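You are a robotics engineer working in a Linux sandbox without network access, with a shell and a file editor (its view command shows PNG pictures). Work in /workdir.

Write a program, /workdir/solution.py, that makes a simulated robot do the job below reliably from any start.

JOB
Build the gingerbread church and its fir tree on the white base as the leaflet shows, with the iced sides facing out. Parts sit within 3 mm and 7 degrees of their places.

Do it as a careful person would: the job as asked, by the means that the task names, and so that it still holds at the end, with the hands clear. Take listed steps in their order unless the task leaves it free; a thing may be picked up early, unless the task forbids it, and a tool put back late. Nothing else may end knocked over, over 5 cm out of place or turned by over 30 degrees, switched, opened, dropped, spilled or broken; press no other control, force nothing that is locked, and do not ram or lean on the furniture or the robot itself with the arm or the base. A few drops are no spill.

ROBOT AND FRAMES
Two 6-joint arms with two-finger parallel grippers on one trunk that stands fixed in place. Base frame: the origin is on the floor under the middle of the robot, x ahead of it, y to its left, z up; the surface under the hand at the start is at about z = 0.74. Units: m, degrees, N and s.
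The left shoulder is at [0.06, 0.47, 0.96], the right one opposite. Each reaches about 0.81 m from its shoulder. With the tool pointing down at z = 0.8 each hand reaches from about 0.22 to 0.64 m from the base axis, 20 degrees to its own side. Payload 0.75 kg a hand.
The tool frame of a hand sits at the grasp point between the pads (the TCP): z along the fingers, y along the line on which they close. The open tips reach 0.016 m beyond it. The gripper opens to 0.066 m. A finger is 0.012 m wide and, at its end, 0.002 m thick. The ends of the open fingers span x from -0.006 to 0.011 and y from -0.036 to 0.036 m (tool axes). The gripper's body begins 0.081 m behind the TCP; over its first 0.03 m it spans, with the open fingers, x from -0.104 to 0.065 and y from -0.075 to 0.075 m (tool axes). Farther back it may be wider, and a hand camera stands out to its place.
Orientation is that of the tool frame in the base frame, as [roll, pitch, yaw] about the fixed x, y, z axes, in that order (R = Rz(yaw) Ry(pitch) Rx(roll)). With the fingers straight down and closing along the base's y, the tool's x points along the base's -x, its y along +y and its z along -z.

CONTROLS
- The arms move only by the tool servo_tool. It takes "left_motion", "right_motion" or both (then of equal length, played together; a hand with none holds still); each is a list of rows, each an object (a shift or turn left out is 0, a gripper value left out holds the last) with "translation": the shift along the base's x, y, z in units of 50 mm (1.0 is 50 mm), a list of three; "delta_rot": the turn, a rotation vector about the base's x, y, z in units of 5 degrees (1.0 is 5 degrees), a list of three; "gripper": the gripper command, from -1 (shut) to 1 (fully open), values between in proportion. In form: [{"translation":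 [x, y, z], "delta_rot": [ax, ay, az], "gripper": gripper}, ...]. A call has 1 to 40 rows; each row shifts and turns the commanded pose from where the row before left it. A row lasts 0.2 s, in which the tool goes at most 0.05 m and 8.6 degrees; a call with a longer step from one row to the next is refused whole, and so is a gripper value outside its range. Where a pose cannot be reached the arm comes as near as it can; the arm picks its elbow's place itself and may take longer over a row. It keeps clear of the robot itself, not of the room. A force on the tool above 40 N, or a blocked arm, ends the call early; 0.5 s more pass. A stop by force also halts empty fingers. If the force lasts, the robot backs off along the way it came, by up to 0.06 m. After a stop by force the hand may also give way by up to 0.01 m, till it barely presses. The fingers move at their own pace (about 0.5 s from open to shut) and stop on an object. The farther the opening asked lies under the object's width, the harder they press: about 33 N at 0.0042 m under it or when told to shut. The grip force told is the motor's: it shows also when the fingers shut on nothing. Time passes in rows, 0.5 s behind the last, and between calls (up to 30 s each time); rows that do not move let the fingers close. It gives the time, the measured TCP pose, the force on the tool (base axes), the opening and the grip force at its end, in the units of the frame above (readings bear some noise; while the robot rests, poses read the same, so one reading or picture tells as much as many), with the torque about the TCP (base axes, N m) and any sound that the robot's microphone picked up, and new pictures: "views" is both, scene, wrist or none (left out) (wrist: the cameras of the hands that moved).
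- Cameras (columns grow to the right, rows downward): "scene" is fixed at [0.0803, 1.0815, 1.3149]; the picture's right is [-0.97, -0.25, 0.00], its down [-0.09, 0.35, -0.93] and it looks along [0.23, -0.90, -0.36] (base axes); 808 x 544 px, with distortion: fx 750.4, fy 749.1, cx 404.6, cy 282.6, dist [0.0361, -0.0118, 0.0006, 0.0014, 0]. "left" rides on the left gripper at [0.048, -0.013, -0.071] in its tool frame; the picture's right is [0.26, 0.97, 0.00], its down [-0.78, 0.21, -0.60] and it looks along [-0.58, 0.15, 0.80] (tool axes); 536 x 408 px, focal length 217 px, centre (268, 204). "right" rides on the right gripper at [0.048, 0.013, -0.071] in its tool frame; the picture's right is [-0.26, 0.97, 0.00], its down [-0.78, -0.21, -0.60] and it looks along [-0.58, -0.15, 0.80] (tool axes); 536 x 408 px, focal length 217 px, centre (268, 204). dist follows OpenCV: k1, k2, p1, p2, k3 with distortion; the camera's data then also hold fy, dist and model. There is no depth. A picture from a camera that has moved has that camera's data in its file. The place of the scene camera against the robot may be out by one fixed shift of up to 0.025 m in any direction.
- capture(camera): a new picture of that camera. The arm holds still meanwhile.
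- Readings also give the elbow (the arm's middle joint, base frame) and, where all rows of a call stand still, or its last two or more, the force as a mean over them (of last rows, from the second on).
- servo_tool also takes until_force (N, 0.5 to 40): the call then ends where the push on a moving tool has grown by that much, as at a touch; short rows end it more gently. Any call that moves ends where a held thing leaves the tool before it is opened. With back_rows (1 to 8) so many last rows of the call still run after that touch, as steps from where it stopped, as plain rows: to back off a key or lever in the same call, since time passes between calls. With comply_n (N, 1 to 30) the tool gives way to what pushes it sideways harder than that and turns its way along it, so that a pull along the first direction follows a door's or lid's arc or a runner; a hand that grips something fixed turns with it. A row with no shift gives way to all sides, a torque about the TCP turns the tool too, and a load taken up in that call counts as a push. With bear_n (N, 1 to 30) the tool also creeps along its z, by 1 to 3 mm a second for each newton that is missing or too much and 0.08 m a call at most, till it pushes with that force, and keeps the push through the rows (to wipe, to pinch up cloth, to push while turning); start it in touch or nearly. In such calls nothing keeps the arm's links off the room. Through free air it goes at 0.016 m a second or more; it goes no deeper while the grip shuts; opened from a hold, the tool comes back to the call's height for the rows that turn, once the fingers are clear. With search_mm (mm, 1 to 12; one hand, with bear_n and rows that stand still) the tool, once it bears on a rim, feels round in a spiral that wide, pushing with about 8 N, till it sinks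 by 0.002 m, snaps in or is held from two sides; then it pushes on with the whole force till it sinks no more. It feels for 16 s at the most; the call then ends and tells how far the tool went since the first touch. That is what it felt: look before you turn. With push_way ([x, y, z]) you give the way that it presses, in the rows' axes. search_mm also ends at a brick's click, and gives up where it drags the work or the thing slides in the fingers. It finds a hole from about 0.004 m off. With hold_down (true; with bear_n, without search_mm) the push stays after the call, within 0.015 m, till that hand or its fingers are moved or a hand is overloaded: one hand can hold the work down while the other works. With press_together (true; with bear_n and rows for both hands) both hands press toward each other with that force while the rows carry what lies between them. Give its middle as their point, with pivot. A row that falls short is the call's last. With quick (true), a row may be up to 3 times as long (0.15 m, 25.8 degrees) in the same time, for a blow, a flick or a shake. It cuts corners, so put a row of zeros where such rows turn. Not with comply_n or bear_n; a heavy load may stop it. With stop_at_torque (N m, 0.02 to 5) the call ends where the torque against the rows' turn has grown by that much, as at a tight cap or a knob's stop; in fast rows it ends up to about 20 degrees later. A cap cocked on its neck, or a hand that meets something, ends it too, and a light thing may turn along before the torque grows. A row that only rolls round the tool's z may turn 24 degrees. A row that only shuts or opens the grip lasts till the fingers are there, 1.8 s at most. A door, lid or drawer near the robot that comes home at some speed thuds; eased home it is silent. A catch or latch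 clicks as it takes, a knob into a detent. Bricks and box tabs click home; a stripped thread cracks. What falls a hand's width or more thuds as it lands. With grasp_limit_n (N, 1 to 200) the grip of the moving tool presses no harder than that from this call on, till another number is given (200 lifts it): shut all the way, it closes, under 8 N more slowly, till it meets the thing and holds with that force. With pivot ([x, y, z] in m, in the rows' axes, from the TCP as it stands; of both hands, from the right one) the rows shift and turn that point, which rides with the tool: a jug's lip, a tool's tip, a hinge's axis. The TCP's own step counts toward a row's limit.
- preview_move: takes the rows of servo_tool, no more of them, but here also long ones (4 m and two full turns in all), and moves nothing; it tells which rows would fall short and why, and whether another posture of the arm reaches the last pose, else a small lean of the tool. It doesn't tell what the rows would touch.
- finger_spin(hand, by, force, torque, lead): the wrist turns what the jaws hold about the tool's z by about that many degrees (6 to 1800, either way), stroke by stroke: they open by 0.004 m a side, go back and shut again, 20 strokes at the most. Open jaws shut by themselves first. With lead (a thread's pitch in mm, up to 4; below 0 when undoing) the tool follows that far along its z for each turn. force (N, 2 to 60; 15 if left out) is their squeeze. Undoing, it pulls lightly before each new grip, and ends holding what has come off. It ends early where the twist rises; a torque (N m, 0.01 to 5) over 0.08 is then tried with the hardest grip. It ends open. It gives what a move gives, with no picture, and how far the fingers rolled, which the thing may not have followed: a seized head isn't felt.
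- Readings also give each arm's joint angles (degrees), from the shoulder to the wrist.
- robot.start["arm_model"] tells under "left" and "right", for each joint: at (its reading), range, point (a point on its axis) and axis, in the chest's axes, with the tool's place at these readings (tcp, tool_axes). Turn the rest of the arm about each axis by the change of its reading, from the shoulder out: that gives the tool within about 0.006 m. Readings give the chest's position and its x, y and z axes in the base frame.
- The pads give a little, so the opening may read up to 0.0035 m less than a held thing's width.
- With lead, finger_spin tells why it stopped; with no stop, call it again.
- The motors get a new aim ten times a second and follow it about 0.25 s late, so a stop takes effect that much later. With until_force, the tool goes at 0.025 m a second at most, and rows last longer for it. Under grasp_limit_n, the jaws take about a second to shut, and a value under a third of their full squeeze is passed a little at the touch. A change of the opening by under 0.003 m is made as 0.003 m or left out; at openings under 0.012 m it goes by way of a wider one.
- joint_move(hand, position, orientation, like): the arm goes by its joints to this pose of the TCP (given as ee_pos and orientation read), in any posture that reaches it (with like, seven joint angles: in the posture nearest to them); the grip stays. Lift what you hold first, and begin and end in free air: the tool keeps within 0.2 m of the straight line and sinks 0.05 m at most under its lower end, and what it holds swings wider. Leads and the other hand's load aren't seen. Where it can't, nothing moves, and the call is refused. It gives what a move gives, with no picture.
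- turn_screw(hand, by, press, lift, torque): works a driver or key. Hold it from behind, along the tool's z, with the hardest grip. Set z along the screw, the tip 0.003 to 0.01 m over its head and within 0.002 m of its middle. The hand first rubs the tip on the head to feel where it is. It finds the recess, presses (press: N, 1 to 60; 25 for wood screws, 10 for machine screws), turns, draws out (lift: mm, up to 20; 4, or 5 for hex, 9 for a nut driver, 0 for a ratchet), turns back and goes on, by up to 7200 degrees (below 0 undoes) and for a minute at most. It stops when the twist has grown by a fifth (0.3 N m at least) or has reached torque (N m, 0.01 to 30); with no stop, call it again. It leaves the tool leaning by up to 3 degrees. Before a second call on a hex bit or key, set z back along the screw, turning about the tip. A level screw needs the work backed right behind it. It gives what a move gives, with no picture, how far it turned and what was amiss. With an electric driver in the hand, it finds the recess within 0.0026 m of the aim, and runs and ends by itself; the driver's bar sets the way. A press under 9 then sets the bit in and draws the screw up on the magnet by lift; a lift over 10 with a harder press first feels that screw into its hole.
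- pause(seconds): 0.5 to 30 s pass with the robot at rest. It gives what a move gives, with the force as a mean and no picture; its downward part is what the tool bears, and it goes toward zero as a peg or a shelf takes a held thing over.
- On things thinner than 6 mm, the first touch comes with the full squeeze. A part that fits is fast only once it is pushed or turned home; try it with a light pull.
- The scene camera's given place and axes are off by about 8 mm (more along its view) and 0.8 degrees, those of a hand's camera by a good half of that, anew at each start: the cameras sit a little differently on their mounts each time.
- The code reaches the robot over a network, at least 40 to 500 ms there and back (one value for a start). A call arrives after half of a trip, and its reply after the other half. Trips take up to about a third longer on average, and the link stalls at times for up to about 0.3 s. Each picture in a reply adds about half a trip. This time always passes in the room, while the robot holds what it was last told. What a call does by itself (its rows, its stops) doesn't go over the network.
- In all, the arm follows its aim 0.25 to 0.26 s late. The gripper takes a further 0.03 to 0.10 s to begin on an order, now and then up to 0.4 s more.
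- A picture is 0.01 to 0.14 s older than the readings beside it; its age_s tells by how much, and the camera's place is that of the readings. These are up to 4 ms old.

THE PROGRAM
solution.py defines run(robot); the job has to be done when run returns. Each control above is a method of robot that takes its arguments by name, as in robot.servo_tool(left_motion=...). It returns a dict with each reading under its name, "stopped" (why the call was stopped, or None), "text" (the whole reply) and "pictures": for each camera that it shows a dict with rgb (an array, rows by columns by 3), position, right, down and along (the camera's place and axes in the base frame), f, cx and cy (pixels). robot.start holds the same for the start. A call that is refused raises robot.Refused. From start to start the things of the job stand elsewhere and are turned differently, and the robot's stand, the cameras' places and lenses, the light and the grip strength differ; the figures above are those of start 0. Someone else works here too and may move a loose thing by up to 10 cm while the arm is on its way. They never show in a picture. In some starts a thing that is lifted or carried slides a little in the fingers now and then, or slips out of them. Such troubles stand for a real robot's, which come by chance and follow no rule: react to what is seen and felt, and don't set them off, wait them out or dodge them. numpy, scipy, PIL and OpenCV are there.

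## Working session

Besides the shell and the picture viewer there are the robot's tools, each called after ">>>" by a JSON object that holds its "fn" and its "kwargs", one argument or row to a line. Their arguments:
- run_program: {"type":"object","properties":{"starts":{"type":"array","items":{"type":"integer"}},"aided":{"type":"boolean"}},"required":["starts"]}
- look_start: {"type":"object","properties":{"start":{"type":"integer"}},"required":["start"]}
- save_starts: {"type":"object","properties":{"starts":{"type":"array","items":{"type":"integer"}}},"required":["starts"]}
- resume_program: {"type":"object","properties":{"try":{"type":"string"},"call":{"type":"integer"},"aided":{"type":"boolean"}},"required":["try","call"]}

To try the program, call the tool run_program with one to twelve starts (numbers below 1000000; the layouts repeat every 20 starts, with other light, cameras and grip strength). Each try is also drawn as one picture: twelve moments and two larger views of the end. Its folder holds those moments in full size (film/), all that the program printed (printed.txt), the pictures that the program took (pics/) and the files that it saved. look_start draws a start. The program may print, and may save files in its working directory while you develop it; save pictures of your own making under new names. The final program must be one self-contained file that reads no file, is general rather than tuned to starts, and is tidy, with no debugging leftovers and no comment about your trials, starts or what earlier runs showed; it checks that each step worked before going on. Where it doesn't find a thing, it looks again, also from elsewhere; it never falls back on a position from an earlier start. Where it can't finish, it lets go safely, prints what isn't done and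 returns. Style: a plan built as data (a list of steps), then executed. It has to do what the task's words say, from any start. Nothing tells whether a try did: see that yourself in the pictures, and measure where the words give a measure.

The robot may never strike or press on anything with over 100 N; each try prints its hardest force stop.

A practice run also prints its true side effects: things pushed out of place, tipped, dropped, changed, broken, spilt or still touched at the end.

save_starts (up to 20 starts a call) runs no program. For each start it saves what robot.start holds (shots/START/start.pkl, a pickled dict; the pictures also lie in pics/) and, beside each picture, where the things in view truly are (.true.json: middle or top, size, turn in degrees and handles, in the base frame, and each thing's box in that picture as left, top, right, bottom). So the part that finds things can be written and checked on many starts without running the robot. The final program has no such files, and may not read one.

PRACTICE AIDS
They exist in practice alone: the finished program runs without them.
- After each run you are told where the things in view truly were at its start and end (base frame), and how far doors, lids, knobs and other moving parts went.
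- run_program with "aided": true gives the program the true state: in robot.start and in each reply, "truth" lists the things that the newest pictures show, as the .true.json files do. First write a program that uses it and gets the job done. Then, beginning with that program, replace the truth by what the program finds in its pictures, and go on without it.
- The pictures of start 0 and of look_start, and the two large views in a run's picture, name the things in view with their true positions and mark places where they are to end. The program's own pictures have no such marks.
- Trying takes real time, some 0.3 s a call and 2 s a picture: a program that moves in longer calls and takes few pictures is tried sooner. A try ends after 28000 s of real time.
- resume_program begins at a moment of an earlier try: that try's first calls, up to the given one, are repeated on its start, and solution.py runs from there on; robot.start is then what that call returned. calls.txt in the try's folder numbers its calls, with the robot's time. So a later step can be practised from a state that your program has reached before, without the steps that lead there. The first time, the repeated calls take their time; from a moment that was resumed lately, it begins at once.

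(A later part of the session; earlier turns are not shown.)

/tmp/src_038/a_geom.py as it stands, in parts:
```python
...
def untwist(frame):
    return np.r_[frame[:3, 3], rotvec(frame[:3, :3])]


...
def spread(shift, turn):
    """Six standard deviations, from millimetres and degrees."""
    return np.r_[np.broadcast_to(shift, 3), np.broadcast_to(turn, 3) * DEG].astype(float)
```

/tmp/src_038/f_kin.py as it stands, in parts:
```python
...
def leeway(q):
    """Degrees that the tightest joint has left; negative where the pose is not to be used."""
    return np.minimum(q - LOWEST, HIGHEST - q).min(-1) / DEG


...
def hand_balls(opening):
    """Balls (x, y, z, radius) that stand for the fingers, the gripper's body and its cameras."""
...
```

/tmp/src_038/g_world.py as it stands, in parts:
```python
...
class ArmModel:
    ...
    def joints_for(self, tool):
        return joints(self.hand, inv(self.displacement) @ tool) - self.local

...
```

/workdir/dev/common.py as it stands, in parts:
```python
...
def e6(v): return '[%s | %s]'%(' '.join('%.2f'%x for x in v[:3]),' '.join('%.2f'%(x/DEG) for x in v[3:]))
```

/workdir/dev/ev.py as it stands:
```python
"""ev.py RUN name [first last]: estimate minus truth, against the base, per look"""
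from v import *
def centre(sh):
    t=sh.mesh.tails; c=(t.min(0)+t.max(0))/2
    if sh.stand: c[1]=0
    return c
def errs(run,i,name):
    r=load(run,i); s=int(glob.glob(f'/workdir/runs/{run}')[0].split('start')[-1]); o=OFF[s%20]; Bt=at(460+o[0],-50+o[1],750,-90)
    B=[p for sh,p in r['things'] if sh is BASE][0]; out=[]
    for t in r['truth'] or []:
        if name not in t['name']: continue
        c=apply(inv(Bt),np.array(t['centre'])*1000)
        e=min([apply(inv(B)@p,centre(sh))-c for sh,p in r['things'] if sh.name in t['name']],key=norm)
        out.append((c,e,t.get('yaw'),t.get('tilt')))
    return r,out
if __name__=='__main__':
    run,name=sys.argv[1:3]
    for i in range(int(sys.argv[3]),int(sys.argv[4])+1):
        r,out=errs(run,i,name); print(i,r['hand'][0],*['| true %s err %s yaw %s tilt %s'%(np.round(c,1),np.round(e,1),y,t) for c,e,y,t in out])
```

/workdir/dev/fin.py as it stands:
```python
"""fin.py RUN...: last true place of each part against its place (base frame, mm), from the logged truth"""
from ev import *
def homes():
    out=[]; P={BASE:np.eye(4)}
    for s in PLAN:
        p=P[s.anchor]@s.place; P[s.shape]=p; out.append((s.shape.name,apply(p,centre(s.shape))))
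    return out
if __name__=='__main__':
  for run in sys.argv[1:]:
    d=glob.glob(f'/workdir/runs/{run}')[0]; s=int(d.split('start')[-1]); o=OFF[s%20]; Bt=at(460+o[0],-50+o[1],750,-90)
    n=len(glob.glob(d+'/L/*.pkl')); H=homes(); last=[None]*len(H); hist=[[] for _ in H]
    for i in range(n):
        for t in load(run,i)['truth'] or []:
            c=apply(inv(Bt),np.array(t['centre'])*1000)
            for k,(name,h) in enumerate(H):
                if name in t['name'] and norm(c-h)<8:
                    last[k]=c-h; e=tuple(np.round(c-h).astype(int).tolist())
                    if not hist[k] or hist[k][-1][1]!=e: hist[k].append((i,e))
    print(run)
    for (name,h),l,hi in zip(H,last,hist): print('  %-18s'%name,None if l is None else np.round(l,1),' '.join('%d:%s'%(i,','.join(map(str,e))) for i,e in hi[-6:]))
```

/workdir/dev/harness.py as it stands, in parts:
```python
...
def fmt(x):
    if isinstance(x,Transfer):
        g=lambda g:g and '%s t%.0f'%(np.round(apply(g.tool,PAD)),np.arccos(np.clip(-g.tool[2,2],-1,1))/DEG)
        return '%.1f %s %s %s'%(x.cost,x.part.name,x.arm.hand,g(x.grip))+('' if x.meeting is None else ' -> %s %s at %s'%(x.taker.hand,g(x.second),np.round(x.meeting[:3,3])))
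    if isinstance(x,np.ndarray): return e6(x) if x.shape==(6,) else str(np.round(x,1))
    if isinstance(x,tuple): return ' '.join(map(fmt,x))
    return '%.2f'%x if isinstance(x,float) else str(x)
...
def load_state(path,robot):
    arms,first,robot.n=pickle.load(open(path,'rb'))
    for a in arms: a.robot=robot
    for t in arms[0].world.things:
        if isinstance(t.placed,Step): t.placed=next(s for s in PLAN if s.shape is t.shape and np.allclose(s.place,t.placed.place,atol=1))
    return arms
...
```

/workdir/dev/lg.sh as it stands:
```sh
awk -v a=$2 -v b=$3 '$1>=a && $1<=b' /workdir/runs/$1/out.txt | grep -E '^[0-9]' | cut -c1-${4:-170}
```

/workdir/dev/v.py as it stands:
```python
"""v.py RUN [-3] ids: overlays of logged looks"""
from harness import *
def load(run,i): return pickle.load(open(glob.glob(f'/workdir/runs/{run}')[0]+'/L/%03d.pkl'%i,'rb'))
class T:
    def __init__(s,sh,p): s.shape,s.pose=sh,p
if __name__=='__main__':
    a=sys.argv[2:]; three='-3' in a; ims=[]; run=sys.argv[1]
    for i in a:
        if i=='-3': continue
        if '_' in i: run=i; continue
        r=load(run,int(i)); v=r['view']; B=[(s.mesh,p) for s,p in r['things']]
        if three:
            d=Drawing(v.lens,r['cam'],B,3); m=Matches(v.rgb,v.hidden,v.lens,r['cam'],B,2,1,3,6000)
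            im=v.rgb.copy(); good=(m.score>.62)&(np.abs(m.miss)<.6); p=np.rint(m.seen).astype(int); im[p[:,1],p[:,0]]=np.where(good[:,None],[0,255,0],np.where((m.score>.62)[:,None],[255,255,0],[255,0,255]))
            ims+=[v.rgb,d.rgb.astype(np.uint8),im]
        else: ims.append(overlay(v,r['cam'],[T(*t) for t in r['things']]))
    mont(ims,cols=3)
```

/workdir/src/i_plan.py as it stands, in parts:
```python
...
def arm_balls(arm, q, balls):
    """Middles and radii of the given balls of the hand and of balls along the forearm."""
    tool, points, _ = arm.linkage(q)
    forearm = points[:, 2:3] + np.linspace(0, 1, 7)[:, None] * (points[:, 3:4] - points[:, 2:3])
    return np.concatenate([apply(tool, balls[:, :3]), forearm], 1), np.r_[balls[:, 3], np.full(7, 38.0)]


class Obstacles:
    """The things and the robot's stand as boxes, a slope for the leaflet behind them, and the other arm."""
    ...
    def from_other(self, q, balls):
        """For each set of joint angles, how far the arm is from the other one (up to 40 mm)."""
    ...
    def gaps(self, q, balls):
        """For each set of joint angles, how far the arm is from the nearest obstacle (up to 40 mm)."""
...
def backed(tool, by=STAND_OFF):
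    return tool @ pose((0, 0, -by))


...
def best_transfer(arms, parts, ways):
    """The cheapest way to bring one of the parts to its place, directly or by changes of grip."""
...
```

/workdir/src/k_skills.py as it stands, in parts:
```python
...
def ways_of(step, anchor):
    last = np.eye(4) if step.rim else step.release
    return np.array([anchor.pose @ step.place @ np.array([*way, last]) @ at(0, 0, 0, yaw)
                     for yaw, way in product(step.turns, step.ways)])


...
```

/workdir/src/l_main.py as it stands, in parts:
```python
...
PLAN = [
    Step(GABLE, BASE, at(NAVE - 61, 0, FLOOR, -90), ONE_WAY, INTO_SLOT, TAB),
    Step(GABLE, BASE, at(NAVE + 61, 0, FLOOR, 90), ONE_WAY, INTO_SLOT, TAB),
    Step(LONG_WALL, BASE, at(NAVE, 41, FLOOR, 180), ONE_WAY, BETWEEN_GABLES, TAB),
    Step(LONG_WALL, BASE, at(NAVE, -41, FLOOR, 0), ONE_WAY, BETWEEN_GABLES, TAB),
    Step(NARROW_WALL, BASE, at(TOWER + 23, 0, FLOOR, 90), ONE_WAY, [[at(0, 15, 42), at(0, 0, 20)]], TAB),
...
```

```bash
cd /workdir; cat dev/s.sh; grep -hE "EVENT|TROUBLE" runs/038_*/out.txt /dev/null | wc -l; for r in runs/038_*; do echo "$(basename $r): $(grep -E 'EVENT|TROUBLE' $r/out.txt | cut -c1-70 | paste -sd'|')"; done; cd dev; python fin.py $(ls ../runs | grep 038_) 2>&1 | cut -c1-200 | tail -40
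```

```text
for d in /workdir/runs/$1_*; do echo $d; grep -E "TROUBLE|STOP|Error|transfer.*->|EVENT" $d/out.txt | cut -c1-170; grep PLACED $d/out.txt | sed -E 's/^([0-9]+) PLACED (....)[a-z ]*\[.*\] (\[.*\])/\2\3/' | tr -s ' ' | tr '\n' ' '; echo; tail -2 $d/out.txt | cut -c1-100; done
12
038_start44: 340 EVENT strayed peppermint stick [-0.1 -2.5  1. ]
038_start61: 
038_start66: 142 TROUBLE the narrow tower wall sits 5 mm and 5 degrees off|167 TROUBLE the narrow tower wall sits 4 mm and 4 degrees off
038_start69: 
038_start70: 
038_start71: 198 TROUBLE the roof slipped out of the fingers|257 TROUBLE the tower lid has moved|258 TROUBLE the tower lid has moved
038_start75: 261 EVENT strayed peppermint stick [-0.  -4.4 -0. ]
038_start77: 314 TROUBLE the fir tree top slipped out of the fingers
038_start78: 
038_start80: 299 TROUBLE the left hand cannot reach there|323 TROUBLE the spire foot does not line up with its place
038_start83: 269 TROUBLE the right hand cannot get there
038_start93: 290 EVENT goal gap -5.49
  peppermint stick   [1.  3.  0.2] 97:1,3,0
  tower lid          [0.  3.  0.2] 129:1,4,-1 140:-1,4,0 141:0,4,-1 156:2,3,-1 157:1,3,0 158:0,3,0
  fir tree foot      [ 1.   4.  -0.5] 113:0,3,0 148:1,3,0 149:1,4,0
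  spire foot         [ 1.   3.  -0.2] 141:0,3,0 145:1,3,0 156:2,3,0 157:2,2,0 158:0,4,0 159:1,3,0
  fir tree top       [1. 4. 0.] 148:1,4,0
  spire top          [1.  3.  0.5] 156:2,2,0 157:1,2,0 158:1,4,2 159:1,3,0
038_start83
  gable wall         [0. 1. 0.] 28:0,1,0 29:0,0,0 35:0,1,0 59:0,0,0 69:0,1,0
  gable wall         [0. 0. 0.] 35:0,1,0 101:0,0,0
  long wall          [0. 0. 0.] 43:0,0,0
  long wall          [0. 0. 0.] 52:0,1,0 53:0,0,0
  narrow tower wall  [ 0.   0.  -0.5] 59:-1,0,0 60:0,0,0 116:-1,0,0 118:0,0,0
  narrow tower wall  [ 0.   0.  -0.5] 69:-1,1,0 70:0,1,0 79:0,0,0
  wide tower wall    [ 0.   0.  -0.5] 79:0,1,0 80:-1,0,0 154:0,0,0
  wide tower wall    [ 0.   0.  -0.5] 86:0,-1,0 87:0,0,0
  roof               [ 0.  -0.3 -0.2] 93:-1,-1,3 94:0,1,0 101:0,0,0
  roof               [-1.   0.3 -0.2] 100:-1,-1,3 101:-1,0,2 102:-1,0,0
  peppermint stick   [0.  0.  0.2] 108:0,0,0
  tower lid          [ 1.   1.  -0.8] 116:-2,1,-1 117:-2,1,2 118:1,0,-1 136:0,0,-1 152:1,1,-1
  fir tree foot      [ 0.   0.  -0.5] 124:0,0,0
  spire foot         [ 1.   0.  -0.2] 136:0,0,0 137:0,0,1 138:-1,1,0 152:1,1,0 154:1,0,0
  fir tree top       [1. 0. 0.] 145:0,0,0 146:1,0,0
  spire top          [1.  0.  0.5] 152:0,1,0 153:1,2,2 154:1,0,0
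038_start93
  gable wall         [0. 1. 0.] 20:0,0,0 44:0,1,0
  gable wall         [0. 0. 0.] 27:0,0,0
  long wall          [0. 0. 0.] 36:1,0,0 44:0,0,0
  long wall          [0. 0. 0.] 44:0,0,0
  narrow tower wall  [ 0.   0.  -0.5] 55:0,1,0 75:0,0,0
  narrow tower wall  [ 0.   0.  -0.5] 65:0,0,0
  wide tower wall    [ 0.   0.  -0.5] 75:0,2,0 76:0,0,0 111:0,1,0 113:0,0,0
  wide tower wall    [ 0.   0.  -0.5] 82:0,-1,0 83:0,0,0
  roof               [ 0.  -0.3 -0.2] 89:0,1,2 90:0,0,0
  roof               [ 0.   0.3 -0.2] 96:0,-1,2 97:0,0,0
  peppermint stick   [0.  0.  0.2] 103:0,0,0
  tower lid          [ 0.   1.  -0.8] 112:-1,2,0 113:1,1,1 114:0,0,-1 130:-1,0,-1 131:0,0,-1 145:0,1,-1
  fir tree foot      [ 0.   0.  -0.5] 120:0,0,0 121:0,1,0 138:0,0,0
  spire foot         [ 0.   0.  -0.2] 130:-1,0,0 131:0,0,1 132:0,0,0 145:0,1,0 147:0,0,0
  fir tree top       [0. 1. 0.] 138:0,1,0
  spire top          [ 0.   0.  -0.5] 145:0,2,0 146:-1,1,0 147:0,0,0
```

```bash
cd /workdir && for r in runs/038_*; do echo "$(basename $r): $(bash dev/lg.sh $(basename $r) 0 999 200 | awk '/STEP 14|STEP 10/{p=1} /STEP 15|STEP 11/{p=0} p' | grep -E "shut|STOP|TROUBLE|fir tree top.*TAKEN" | sed 's/.*TAKEN/T/; s/STOP.*/STOP/; s/|.*//; s/^[0-9]* //' | cut -c1-40 | paste -sd'|')"; done
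```

```text
038_start44: shut 2.10 8.50 15.60|shut 1.80 6.70 20.40
038_start61: shut 2.10 9.20 5.90|shut 1.80 6.90 19.80
038_start66: shut 2.10 9.20 5.30|shut 1.80 7.60 5.20
038_start69: shut 2.10 8.60 16.50|shut 1.80 7.40 7.10
038_start70: shut 2.10 9.20 5.00|shut 1.80 6.70 22.40
038_start71: shut 2.10 9.20 4.60|shut 1.80 7.80 5.40
038_start75: shut 2.10 9.20 4.70|shut 2.10 9.20 4.30|T [0.56 -0.89 -0.07 |shut 1.80 7.60 5.00
038_start77: shut 2.10 8.50 16.90|shut 1.80 6.40 23.00|STOP|TROUBLE the fir tree top slipped out of |shut 2.10 7.00 4.80|T [0.54 -0.14 -0.96 
038_start78: shut 2.10 9.20 5.80|T [-0.14 0.69 2.55 |shut 1.80 7.60 4.90
038_start80: shut 2.10 9.30 4.70|T [0.24 -0.76 0.43 |shut 1.80 6.70 22.60
038_start83: shut 2.10 9.20 6.70|T [0.70 0.66 0.60 |STOP|shut 1.80 7.00 2.00|STOP|shut 2.06 5.80 25.80
038_start93: shut 2.10 9.40 5.90|shut 1.80 6.80 23.00
```

```bash
cd /workdir && bash dev/lg.sh 038_start83 262 276 150; echo; cd dev; python fin.py 038_start80 | head -9 | cut -c1-150; python - <<'E'
from harness import *
last=None
for p in sorted(glob.glob('/workdir/runs/038_start80/L/*.pkl'))[:110]:
    d=pickle.load(open(p,'rb'))
    c=[(x['name'][-9:],x['centre'][:2]) for x in d['truth'] or [] if 'roof' in x['name'] and abs(x['centre'][1]+.15)<.01 or 'spire foot' in x['name'] or 'lid' in x['name']]
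    last=last or {}
    for n,v in c:
        if last.get(n)!=v: print(p[-7:],d['n'],n,v); last[n]=v
E
```

```text
262 #125 l t776/2012 fir tree foot 319 0.75 1725 1.00 | 0.61 0.75 0.75 0.75
262 PLACED fir tree foot [0.00 -0.62 0.04 | -0.62 0.23 -0.32] [-0.1  0.3  0. ]
262 STEP 13 spire foot
262 transfer 5.4 spire foot left [10.  0. 44.] t20 -> right [ 0.  0. 23.] t50 at [220.   0. 962.]
263 #126 l t787/2027 spire foot 284 0.51 1702 0.98 | 0.88 0.51 0.59
264 #127 l t790/2033 spire foot 544 0.38 3394 0.98 | 0.74 0.38 0.44
264 grasp [0.50 -1.37 -1.61 | 0.02 -0.08 0.14]
267 shut 3.10 6.70 24.90
268 #128 l t796/2048 spire foot 253 0.64 2239 0.99 | 0.92 0.64 0.69 0.66
269 #129 l t803/2064 spire foot 219 0.64 2169 0.99 | 0.87 0.38 0.64 TAKEN [1.97 -0.37 -2.52 | -0.07 -3.35 0.16] 0.46
269 TROUBLE the right hand cannot get there
269 transfer 6.4 spire foot left [ 9. -0. 44.] t16 -> right [ 0.  0. 23.] t60 at [222.  -2. 962.]
270 #130 l t806/2073 spire foot 210 0.68 1997 0.99 | 0.86 0.68 0.80 0.64
271 #131 r t811/2088 spire foot 198 0.41 1703 0.99 | 0.94 0.41 0.59 0.52
272 #132 r t815/2097 spire foot 403 0.39 3315 0.97 | 0.95 0.39 0.46 0.37
272 grasp [1.48 -2.16 -0.07 | -1.17 -0.43 -0.15]
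276 shut 3.40 6.80 28.10

038_start80
  gable wall         [0. 3. 0.] 19:0,0,0 43:-3,1,0 44:0,3,0 45:0,4,0 97:0,3,0
  gable wall         [0. 3. 0.] 27:0,1,0 28:0,0,0 44:0,3,0 45:1,3,0 90:0,3,0
  long wall          [0. 3. 0.] 35:0,0,0 44:0,3,0
  long wall          [0. 3. 0.] 45:0,3,1 46:0,3,0
  narrow tower wall  [ 1.   4.  -0.5] 107:0,4,0 114:1,4,0 120:0,4,0 129:1,4,0 140:0,4,0 148:1,4,0
  narrow tower wall  [ 0.   4.  -0.5] 60:1,4,0 139:0,4,0 156:1,4,0 157:0,4,0
  wide tower wall    [ 1.   3.  -0.5] 67:0,4,0 68:1,3,0
  wide tower wall    [1.  3.  0.5] 74:1,3,0
000.pkl 1 pire foot [0.425, 0.17]
000.pkl 1 read roof [0.3, -0.15]
000.pkl 1 tower lid [0.38, -0.345]
102.pkl 253 tower lid [0.381, -0.345]
103.pkl 255 tower lid [0.462, -0.001]
104.pkl 258 tower lid [0.463, -0.001]
105.pkl 268 tower lid [0.464, -0.001]
106.pkl 269 tower lid [0.464, 0.0]
```

```bash
cd /workdir && bash dev/lg.sh 038_start66 118 190 130 | grep -v hover
```

```text
118 #52 l t339/1026 narrow tower wall 540 0.53 2798 0.96 | 0.67 0.53 0.60 0.60
119 #53 l t343/1035 narrow tower wall 886 0.50 5621 0.95 | 0.59 0.41 0.50 TAKEN [-0.24 -0.06 0.40 | 0.00 0.05 -0.50]
119 grasp [-0.36 0.58 1.92 | 0.22 -0.10 0.82]
121 shut 3.10 6.60 25.70
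122 #54 l t349/1050 narrow tower wall 442 0.43 3081 0.96 | 0.68 0.43 0.47 0.47
123 #55 l t355/1067 narrow tower wall 408 0.46 3170 0.95 | 0.76 0.46 0.48 0.04
126 #56 r t363/1086 narrow tower wall 377 0.63 2911 0.99 | 0.69 0.31 0.47 TAKEN [-2.14 0.07 -1.11 | 0.02 0.06 -0.60] 0.63 TAKEN [-
127 #57 l t366/1095 narrow tower wall 446 0.51 3164 0.95 | 0.69 0.14 0.46 TAKEN [5.72 0.67 -3.45 | 0.34 -4.34 1.14] 0.51 TAKEN [6.
128 #58 r t369/1103 narrow tower wall 369 0.64 2901 0.99 | 0.69 0.28 0.43 TAKEN [-2.56 0.17 -1.28 | -0.03 0.31 0.17] 0.64 TAKEN [-
129 #59 l t372/1111 narrow tower wall 452 0.53 3118 0.94 | 0.74 0.39 0.53 TAKEN [1.24 -0.31 -2.12 | 0.10 -0.65 -0.45] 0.53
129 above [1.63 -1.29 16.07 | -0.46 -0.20 -0.78]
134 peck 0 [ 0. -0.] [-0.32 0.62 10.11 | 0.18 0.12 0.19] 8.50 [ 1.3 -1.3  3.6] 25.60
135 peck 0 [ 0. -0.] [-0.04 0.51 7.60 | 0.18 0.12 0.21] 6.61 [0.  0.5 2.5] 25.40
136 peck 0 [ 0. -0.] [-0.16 -0.09 5.90 | 0.18 0.12 0.22] 4.10 [ 0.9 -1.3  2.9] 25.60
137 peck 0 [ 0. -0.] [0.32 -0.18 0.59 | 0.17 0.03 0.26] -1.10 [-1.7  1.4  2.6] 25.50
138 peck 0 [ 0. -0.] [0.01 0.11 -0.91 | 0.17 0.03 0.26] -2.60 [-0.8  0.7  3.3] 26.10
139 #60 r t383/1139 narrow tower wall 310 0.60 2544 0.99 | 0.69 0.60 0.60 0.51
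139 seen [-0.04 0.66 -0.95 | 0.42 -0.00 0.25]
141 #61 l t388/1157 narrow tower wall 507 0.62 2789 0.93 | 0.76 0.62 0.63 0.62
142 #62 r t392/1164 narrow tower wall 411 0.71 3334 1.00 | 0.70 0.56 0.71 TAKEN [0.26 -0.06 2.59 | 0.45 4.34 1.06] 0.73
142 PLACED narrow tower wall [-0.27 -0.15 2.28 | 0.33 4.54 2.29] [-4.8  0.4  2.1]
142 TROUBLE the narrow tower wall sits 5 mm and 5 degrees off
142 transfer 0.3 narrow tower wall left [  0.   0. 108.] t10
144 #63 l t408/1186 narrow tower wall 360 0.85 2877 0.97 | 0.78
145 #64 l t411/1192 narrow tower wall 449 0.79 5886 0.98 | 0.71 0.79 0.70 0.73
145 grasp [-1.22 -1.31 2.95 | 0.01 -0.36 0.07]
148 shut 3.40 6.60 24.80
149 #65 l t419/1208 narrow tower wall 228 0.88 3751 0.98 | 0.73
150 #66 l t420/1211 narrow tower wall 223 0.96 3735 0.97 | 0.74
153 #67 r t432/1238 narrow tower wall 322 0.83 2828 1.00 | 0.70 0.61 0.83 TAKEN [1.63 0.19 -1.51 | 0.23 -1.93 0.84] 0.77
154 #68 l t435/1245 narrow tower wall 216 0.87 3784 0.98 | 0.71
155 #69 r t436/1250 narrow tower wall 369 0.69 2746 0.99 | 0.70 0.69 0.84 0.63
155 above [0.38 -2.08 20.13 | -0.28 -0.17 -0.55]
157 peck 0 [ 0. -0.] [0.69 0.41 10.23 | -0.03 -0.17 -0.14] 8.50 [0.3 0.2 3.3] 25.60
158 peck 0 [ 0. -0.] [0.25 0.27 8.21 | -0.03 -0.06 -0.22] 6.73 [ 0.8 -0.3  3.6] 25.50
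159 peck 0 [ 0. -0.] [0.43 -0.05 6.41 | -0.03 -0.05 -0.20] 4.71 [ 0.4 -0.8  3.4] 24.90
160 peck 0 [ 0. -0.] [0.18 0.30 1.00 | -0.04 -0.04 -0.26] -0.59 [ 0.6 -0.6  3. ] 25.80
161 peck 0 [ 0. -0.] [0.06 0.48 -0.41 | -0.04 -0.04 -0.25] -2.50 [0.9 0.2 6.6] 26.10
162 #70 r t445/1274 narrow tower wall 304 0.85 2666 1.00 | 0.66 0.65 0.79 TAKEN [1.86 -0.01 -1.63 | -0.10 -0.96 -0.23] 0.85 TAKEN 
163 #71 l t448/1289 narrow tower wall 237 0.89 3586 0.98 | 0.75 0.27 0.79 TAKEN [-10.71 -0.05 3.05 | -0.58 7.11 -1.02] 0.89 TAKEN 
164 #72 r t452/1302 narrow tower wall 305 0.71 2523 0.99 | 0.71 0.71 0.73 0.67
164 seen [-0.06 0.23 -3.70 | -0.33 -0.02 0.70]
166 #73 l t458/1317 narrow tower wall 367 0.82 3300 0.98 | 0.79
167 #74 r t459/1323 narrow tower wall 409 0.77 3391 0.99 | 0.70 0.51 0.74 TAKEN [-0.54 0.67 2.24 | -0.10 4.15 -2.06] 0.77 TAKEN [-
167 PLACED narrow tower wall [-0.54 1.00 -1.22 | 0.26 3.67 -1.91] [-3.5 -0.6 -1.4]
167 TROUBLE the narrow tower wall sits 4 mm and 4 degrees off
167 transfer 1.4 narrow tower wall left [  0.   0. 108.] t30
169 #75 l t476/1356 narrow tower wall 551 0.72 2914 0.94 | 0.81 0.11 0.72 TAKEN [0.62 -1.22 1.45 | -0.47 -3.94 2.66] 0.74 0.75
170 #76 l t481/1367 narrow tower wall 752 0.53 4739 0.94 | 0.78 0.53 0.60 0.61
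170 grasp [-0.61 -0.37 2.66 | -0.12 -0.37 -0.04]
172 shut 3.70 6.60 25.60
173 #77 l t488/1385 narrow tower wall 288 0.75 2394 0.94 | 0.80 0.75 0.81 0.67
174 #78 l t491/1393 narrow tower wall 289 0.82 2405 0.95 | 0.78
177 #79 r t500/1414 narrow tower wall 234 0.78 5952 0.98 | 0.74 0.78 0.78
177 above [-1.41 -1.61 20.45 | -0.16 0.44 -0.07]
180 peck 0 [ 0. -0.] [0.05 -0.57 9.85 | -0.09 -0.03 0.12] 8.50 [-0.3  0.2  5.7] 25.50
181 peck 0 [ 0. -0.] [0.69 0.10 7.05 | -0.02 -0.02 0.29] 6.35 [-0.8 -0.1  3.3] 25.40
182 peck 0 [ 0. -0.] [0.40 0.01 3.77 | -0.11 -0.00 0.06] 3.55 [0.6 0.3 3.7] 25.70
183 peck 0 [ 0. -0.] [0.19 0.00 -0.00 | -0.03 0.02 0.04] -2.50 [-2.1  0.9  6.4] 25.50
184 #80 r t509/1441 narrow tower wall 180 0.89 3570 0.98 | 0.76
184 seen [-0.07 0.41 -0.28 | 0.18 0.14 -0.11]
186 #81 l t512/1453 narrow tower wall 370 0.62 2209 0.94 | 0.83 0.62 0.64 0.66
186 PLACED narrow tower wall [-0.50 -0.03 0.54 | -0.07 0.38 0.03] [ 0.1 -0.   0.5]
186 STEP 6 wide tower wall
186 transfer 1.5 wide tower wall left [  0.   0. 117.] t10
187 #82 l t523/1471 wide tower wall 395 0.71 3089 0.99 | 0.88 0.71 0.78 0.78
188 #83 l t527/1480 wide tower wall 494 0.64 6616 0.99 | 0.83 0.64 0.56 0.56
188 grasp [1.31 -0.08 1.47 | -0.22 0.12 0.30]
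190 shut 3.10 6.60 26.60
```

```bash
cd /workdir && bash dev/lg.sh 038_start80 0 999 140 | awk '/STEP 3 /{p=1} /STEP 4 /{p=0} p'; bash dev/lg.sh 038_start80 290 335 140 | grep -v "hover\|peck"
```

```text
69 STEP 3 long wall
69 transfer 0.2 long wall right [ 0.  0. 52.] t0
70 #38 r t237/727 long wall 744 0.58 5237 0.98 | 0.71 0.48 0.58 TAKEN [0.92 4.25 1.81 | 3.82 -0.50 0.01] 0.55
71 #39 r t241/735 long wall 1015 0.51 10076 0.98 | 0.63 0.51 0.49 0.49
71 grasp [-1.67 0.12 -2.15 | -1.23 1.72 -0.28]
74 shut 3.10 7.00 22.90
75 #40 r t248/752 long wall 716 0.63 8335 1.00 | 0.69 0.63 0.68 0.00
77 #41 r t260/779 long wall 574 0.89 8497 1.00 | 0.92
80 #42 l t271/811 long wall 734 0.67 4011 0.86 | 0.86 0.67 0.68
81 #43 r t277/830 long wall 569 0.67 8501 0.99 | 0.82 0.67 0.74 0.63
81 above [-4.10 -4.86 18.43 | 0.03 0.21 1.96]
82 hover [-5.2  4.   0.8] [-11.   -8.9   2.7]
83 hover [-4.5  4.   0.6] [-7.1 -3.   3.6]
84 hover [-4.1  3.7  0.3] [-6.1 -1.3  4.5]
85 hover [-3.8  3.5  0. ] [-8.6 -3.4  3.7]
86 peck 0 [ 0. -0.] [-3.54 -2.55 12.30 | 0.12 0.17 0.64] 8.50 [-12.7  -7.9  10.6] 23.00
87 hover [-2.8  2.6 -2.4] [-5.   0.  -5.5]
88 hover [-2.3  1.8 -1.8] [-0.6  4.4 -4.8]
89 hover [-1.4  0.7  0.8] [-6.7 -1.4 -5.1]
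90 peck 1 [-0.1 -0.1] [1.74 5.65 11.56 | 0.40 0.30 -1.77] 8.80 [-1.4  2.7  4.9] 23.00
91 peck 1 [-0.1 -0.1] [1.66 5.86 11.25 | 0.50 0.29 -1.68] 7.30 [0.1 5.8 9.4] 23.30
92 #44 l t292/887 long wall 795 0.60 4835 0.91 | 0.79 0.60 0.70
92 seen [1.46 3.08 10.50 | -0.26 0.09 -1.39]
93 hover [ 6.8 -3.4 -0.1] [ 5.9  8.6 -4.1]
94 hover [ 6.8 -3.3  0.8] [ 9.1 11.5 -3.6]
95 hover [ 6.1 -3.4  1.3] [ 8.7  9.1 -5.1]
96 hover [ 4.5 -3.2  0.1] [1.7 1.5 1.2]
97 peck 2 [0.1 0.2] [3.07 4.91 12.11 | 0.45 -0.04 -0.81] 7.00 [-2.6 -1.9  7.7] 22.60
98 hover [ 4.2 -3.1 -0.1] [ 5.4  3.7 -5.6]
99 hover [ 3.4 -3.   0.1] [10.2 10.2 -4.5]
100 hover [ 1.4 -2.6 -0.3] [10.5 10.3 -4.4]
101 hover [ 0.4 -2.1 -0.7] [10.8 10.1 -3.1]
102 peck 3 [0.1 0.1] [0.63 0.28 9.64 | -0.06 -0.31 -0.30] 8.61 [-8.4 -9.5  1.7] 22.30
103 peck 3 [0.1 0.1] [0.61 0.85 7.87 | 0.06 -0.01 -0.22] 6.14 [1.8 2.  3.6] 22.60
104 peck 3 [0.1 0.1] [0.61 0.48 6.38 | 0.07 0.08 -0.23] 4.36 [1.8 1.5 3.1] 22.20
105 peck 3 [0.1 0.1] [0.42 0.62 0.57 | 0.08 0.07 -0.26] -0.62 [0.9 1.1 4.6] 22.40
106 peck 3 [0.1 0.1] [0.42 0.72 0.47 | 0.08 0.07 -0.26] -2.50 [0.5 0.4 6.6] 22.30
107 #45 l t311/956 long wall 735 0.66 3874 0.86 | 0.86 0.66 0.74 0.37
107 seen [-0.22 0.04 0.43 | 0.10 0.44 -0.36]
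109 #46 r t316/973 long wall 566 0.69 5231 1.00 | 0.84 0.69 0.71 0.69
110 #47 l t319/980 long wall 838 0.73 4853 0.85 | 0.85 0.73 0.76 0.71
110 PLACED long wall [-0.18 -0.02 -0.21 | 0.19 -0.18 -0.52] [-0.1  0.3 -0.2]
291 #113 r t816/2173 fir tree foot 76 0.97 785 1.00 | 0.82
291 seen [-0.25 0.04 -0.21 | 0.14 0.19 0.11]
293 #114 l t820/2185 fir tree foot 309 0.60 1806 0.95 | 0.68 0.60 0.58 0.56
293 PLACED fir tree foot [-0.44 -0.15 -0.10 | 0.00 0.14 0.02] [ 0.4  0.2 -0.1]
293 STEP 13 spire foot
293 transfer 3.3 spire foot left [-10.   0.  44.] t30
294 #115 l t827/2197 spire foot 444 0.48 2512 0.96 | 0.82 0.48 0.49
295 #116 l t830/2202 spire foot 794 0.48 5013 0.96 | 0.66 0.48 0.50
295 grasp [-0.44 -0.35 1.03 | 0.07 0.29 0.06]
296 shut 3.10 6.70 25.20
297 #117 l t835/2219 spire foot 636 0.52 4030 0.96 | 0.83 0.52 0.53 0.53
298 #118 l t841/2233 spire foot 603 0.38 4028 0.88 | 0.64 0.26 0.31 0.38 TAKEN [2.53 -0.38 1.25 | -0.27 -3.65 0.58]
299 TROUBLE the left hand cannot reach there
299 transfer 8.2 spire foot left [-13.  -0.  46.] t26 -> left [-10.   0.  44.] t30 at [423. 172. 750.]
300 #119 l t850/2252 spire foot 632 0.53 4041 0.97 | 0.86 0.53 0.50 0.59
305 #120 l t858/2272 spire foot 595 0.52 4007 0.94 | 0.76 0.52 0.47 0.56
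305 seen [-0.59 -0.19 -0.40 | 0.00 0.19 0.07]
307 #121 l t864/2285 spire foot 454 0.51 2450 0.97 | 0.84 0.51 0.54
308 #122 l t866/2294 spire foot 429 0.55 2371 0.97 | 0.81 0.55 0.47 0.53
309 #123 l t870/2299 spire foot 790 0.48 5104 0.98 | 0.68 0.48 0.40
309 grasp [-0.63 -0.18 -1.45 | 0.01 0.18 -0.11]
311 shut 3.40 6.70 25.30
312 #124 l t876/2312 spire foot 643 0.46 4057 0.96 | 0.79 0.46 0.30
312 transfer 4.7 spire foot left [-11.  -0.  45.] t30
314 #125 l t887/2330 spire foot 587 0.21 4054 0.88 | 0.63 0.21 0.30
316 #126 r t895/2345 spire foot 617 0.57 3716 0.95 | 0.86 0.57 0.62
318 #127 r t900/2357 spire foot 567 0.56 3004 0.94 | 0.85 0.56 0.58
318 above [-0.60 -0.33 17.17 | -0.00 0.24 -0.18]
321 #128 r t906/2371 spire foot 467 0.54 2392 0.95 | 0.85 0.54 0.56
321 seen [0.11 -0.15 0.63 | 0.02 -0.21 0.02]
322 #129 l t909/2381 spire foot 607 0.04 3897 0.88 | 0.42 0.39 0.04 0.24 0.01
322 line [-0.66 0.62 -0.87 | 0.01 0.15 -0.24] [ 1.4 -2.3  2.9]
323 line [-1.11 0.79 6.18 | 0.28 0.34 0.21] [-2.1  2.2 -0.7]
323 TROUBLE the spire foot does not line up with its place
324 #130 l t914/2394 spire foot 605 0.33 4056 0.87 | 0.63 0.23 0.26 0.33 TAKEN [1.63 -0.37 0.70 | -0.36 -0.49 -0.10]
324 transfer 8.2 spire foot left [-12.  -0.  46.] t28 -> right [ 0.  0. 23.] t80 at [229.   2. 964.]
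326 #131 l t924/2412 spire foot 576 0.36 4113 0.88 | 0.70 0.36 0.33 0.42
327 #132 r t930/2422 spire foot 69 0.75 1725 1.00 | 0.68 0.75 0.83 0.83
328 #133 r t934/2429 spire foot 226 0.55 3482 1.00 | 0.67 0.55 0.56 0.46
328 grasp [0.91 -1.83 0.52 | 0.12 0.22 0.02]
330 shut 3.70 7.20 13.10
332 shut 4.63 7.00 27.80
335 transfer 4.9 spire foot right [-1. -0. 23.] t80
```

```bash
cd /workdir/dev && python - <<'E'
from harness import *
class R: pass
run='/workdir/runs/038_start83'
arms=load_state(run+'/state13.pkl',R()); w=arms[0].world
step=PLAN[13]; part=w.the(SPIRE_FOOT)
mv=best_transfer(arms,[part],ways_of(step,w.the(LID))); print(fmt(mv))
d=pickle.load(open(run+'/L/129.pkl','rb')); L,Rr=arms
P=d['things'][d['focus']][1]
print('off from meeting',e6(untwist(inv(mv.meeting)@P)))
for X in (mv.meeting,P):
    for by in (0,40):
        q=Rr.joints_for(backed(X@mv.second.tool,by)); print(np.round(q/DEG),leeway(q))
L.q=d['q']; L.opening=6.7; L.held=part; part.put(L,P,spread(1,1))
print(Obstacles(Rr).gaps(q[None],hand_balls(26)),Obstacles(Rr).from_other(q[None],hand_balls(26)))
E
python ev.py 038_start66 "narrow tower wall" 49 81 2>&1 | cut -c1-150 | head -40
```

```text
5.4 spire foot left [10.  0. 44.] t20 -> right [ 0.  0. 23.] t50 at [220.   0. 962.]
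off from meeting [0.88 0.81 2.92 | 0.21 3.08 0.16]
[54. 18. 94. 53. 65. 79.] 48.3716899637158
[50. 15. 93. 51. 70. 80.] 50.221529238043814
[55. 17. 92. 49. 65. 83.] 48.70307429892071
[51. 15. 91. 47. 70. 84.] 49.81762371754234
[-14.31] [-14.31]
49 r | true [-27.  -1.  70.] err [ 0.   0.5 -0.2] yaw 2.0 tilt 0 | true [-305.   70.   63.] err [-0.5 -0.2  0.4] yaw -90.0 tilt 0
50 l | true [-27.   0.  69.] err [-0.1 -0.3 -0.2] yaw 1.0 tilt 0 | true [-305.   70.   63.] err [-0.4 -0.1  0.4] yaw -90.0 tilt 0
51 r | true [-27.   0.  69.] err [ 1.  -2.   2.6] yaw 1.0 tilt 0 | true [-305.   70.   63.] err [-0.5 -0.1  0.4] yaw -90.0 tilt 0
52 l | true [-27.   0.  69.] err [0.2 0.1 0.6] yaw 1.0 tilt 0 | true [-305.   70.   63.] err [-0.5 -0.1  0.4] yaw -90.0 tilt 0
53 l | true [-27.   0.  69.] err [0.2 0.1 0.6] yaw 1.0 tilt 0 | true [-305.   70.   63.] err [-0.6 -0.2  0.8] yaw -90.0 tilt 0
54 l | true [-27.   0.  69.] err [0.2 0.1 0.6] yaw 1.0 tilt 0 | true [-305.   71.   88.] err [-0.5  0.1  0.9] yaw -90.0 tilt 0
55 l | true [-27.   0.  69.] err [0.1 0.1 0.6] yaw 1.0 tilt 0 | true [-72.   1. 113.] err [-0.8  0.2  0.6] yaw -179.0 tilt 0
56 r | true [-27.   0.  69.] err [0.1 0.  0.7] yaw 1.0 tilt 0 | true [-73.   0.  90.] err [-0.3 -2.8 -6.3] yaw -179.0 tilt 0
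57 l | true [-27.   0.  69.] err [-0.  -0.   0.7] yaw 1.0 tilt 0 | true [-74.  -1.  90.] err [ 0.1  0.5 -0.8] yaw -179.0 tilt 0
58 r | true [-27.   0.  69.] err [-0.  -0.1  0.7] yaw 1.0 tilt 0 | true [-74.  -1.  89.] err [ 0.4 -3.4 -3.6] yaw -179.0 tilt 1
59 l | true [-27.   0.  69.] err [-0.  -0.1  0.7] yaw 1.0 tilt 0 | true [-74.  -1.  88.] err [ 0.2 -0.4 -2.4] yaw -179.0 tilt 1
60 r | true [-27.   0.  69.] err [-0.1 -0.3  0.7] yaw 1.0 tilt 0 | true [-73.   0.  71.] err [ 0.2  0.  -2.5] yaw -178.0 tilt 0
61 l | true [-27.   0.  69.] err [-0.1 -0.2  0.7] yaw 1.0 tilt 0 | true [-73.   0.  69.] err [-0.2 -0.1  0.5] yaw -179.0 tilt 0
62 r | true [-27.   0.  69.] err [-0.1 -0.2  0.6] yaw 1.0 tilt 0 | true [-73.   0.  69.] err [-0.4 -4.8  2.6] yaw -179.0 tilt 0
63 l | true [-27.   0.  69.] err [-0.1 -0.3  0.6] yaw 1.0 tilt 0 | true [-73.   0.  69.] err [ 0.1 -0.2 -0. ] yaw -179.0 tilt 0
64 l | true [-27.   0.  69.] err [-0.1 -0.3  0.6] yaw 1.0 tilt 0 | true [-73.   0.  69.] err [ 0.1 -0.2 -0. ] yaw -179.0 tilt 0
65 l | true [-27.   0.  69.] err [-0.1 -0.3  0.6] yaw 1.0 tilt 0 | true [-74.   0.  95.] err [ 0.4 -0.6 -0.6] yaw -179.0 tilt 0
66 l | true [-27.   0.  69.] err [-0.1 -0.4  0.6] yaw 1.0 tilt 0 | true [-74.  -1. 110.] err [ 0.2  0.1 -1.5] yaw -179.0 tilt 0
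67 r | true [-27.   0.  69.] err [-0.1 -0.4  0.6] yaw 1.0 tilt 0 | true [-75.   0.  91.] err [ 0.6 -0.5  0.4] yaw -180.0 tilt 0
68 l | true [-27.   0.  69.] err [-0.1 -0.4  0.6] yaw 1.0 tilt 0 | true [-75.   0.  90.] err [ 0.3 -0.1  0. ] yaw -180.0 tilt 1
69 r | true [-27.   0.  69.] err [-0.1 -0.4  0.6] yaw 1.0 tilt 0 | true [-75.   0.  90.] err [ 0.2 -0.2 -0.4] yaw -180.0 tilt 1
70 r | true [-27.   0.  69.] err [-0.1 -0.5  0.6] yaw 1.0 tilt 0 | true [-73.   0.  69.] err [ 0.5 -6.3 -5.1] yaw -180.0 tilt 0
71 l | true [-27.   0.  69.] err [-0.2 -0.6  0.6] yaw 1.0 tilt 0 | true [-73.   0.  69.] err [ 0.6 -0.3 -2.9] yaw -179.0 tilt 0
72 r | true [-27.   0.  69.] err [-0.2 -0.6  0.6] yaw 1.0 tilt 0 | true [-72.   0.  69.] err [-0.4  0.1 -3.2] yaw -179.0 tilt 0
73 l | true [-27.   0.  69.] err [-0.1 -0.5  0.6] yaw 1.0 tilt 0 | true [-73.   0.  69.] err [ 0.1  0.2 -0.8] yaw -179.0 tilt 0
74 r | true [-27.   0.  69.] err [-0.1 -0.5  0.7] yaw 1.0 tilt 0 | true [-73.   0.  69.] err [ 0.6 -3.5 -0.9] yaw -179.0 tilt 0
75 l | true [-27.   0.  69.] err [-0.2 -0.5  0.6] yaw 1.0 tilt 0 | true [-73.   0.  69.] err [-0.1 -0.2  0.7] yaw -179.0 tilt 0
76 l | true [-27.   0.  69.] err [-0.2 -0.5  0.6] yaw 1.0 tilt 0 | true [-73.   0.  69.] err [-0.1 -0.2  0.7] yaw -179.0 tilt 0
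77 l | true [-27.   0.  69.] err [-0.2 -0.4  0.6] yaw 1.0 tilt 0 | true [-71.   1.  97.] err [-0.8 -1.2 -0.1] yaw -180.0 tilt 0
78 l | true [-27.   0.  69.] err [-0.2 -0.4  0.6] yaw 1.0 tilt 0 | true [-73.   1. 111.] err [-0.4 -0.4 -0.2] yaw -179.0 tilt 0
79 r | true [-27.   0.  69.] err [-0.2 -0.4  0.6] yaw 1.0 tilt 0 | true [-74.   1.  90.] err [-0.4 -0.1 -0. ] yaw -180.0 tilt 1
80 r | true [-27.   0.  69.] err [ 0.  -0.3  0.6] yaw 1.0 tilt 0 | true [-72.   0.  69.] err [-0.8 -0.1  0.2] yaw -180.0 tilt 0
81 l | true [-27.   0.  69.] err [-0.2 -0.4  0.6] yaw 1.0 tilt 0 | true [-73.   0.  69.] err [0.  0.1 1. ] yaw -180.0 tilt 0
```

```bash
cd /workdir/dev && python v.py 038_start66 -3 62 74 038_start80 129 && python - <<'E'
from harness import *
class R: pass
run='/workdir/runs/038_start83'
arms=load_state(run+'/state13.pkl',R()); w=arms[0].world
step=PLAN[13]; part=w.the(SPIRE_FOOT)
mv=best_transfer(arms,[part],ways_of(step,w.the(LID))); L,Rr=arms
ql=L.joints_for(mv.meeting@mv.grip.tool)
for by in (0,20,40):
    q=Rr.joints_for(backed(mv.meeting@mv.second.tool,by))
    (a,ra),(b,rb)=arm_balls(L,ql[None],hand_balls(7)),arm_balls(Rr,q[None],hand_balls(26))
    D=cdist(a[0],b[0])-ra[:,None]-rb; i,j=np.unravel_index(D.argmin(),D.shape); print(by,D.min(),i,j,len(ra),hand_balls(7)[min(i,len(ra)-8)],hand_balls(26)[min(j,len(rb)-8)])
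E
```

```text
0 12.286166123822031 17 47 130 [ 0.  -5.5 16.   0. ] [ 12.44 -14.8   -2.     0.54]
20 8.67767662980927 2 0 130 [ -88.    0. -115.   32.] [ 48.   0. -82.  28.]
40 4.886445272656857 2 0 130 [ -88.    0. -115.   32.] [ 48.   0. -82.  28.]
```

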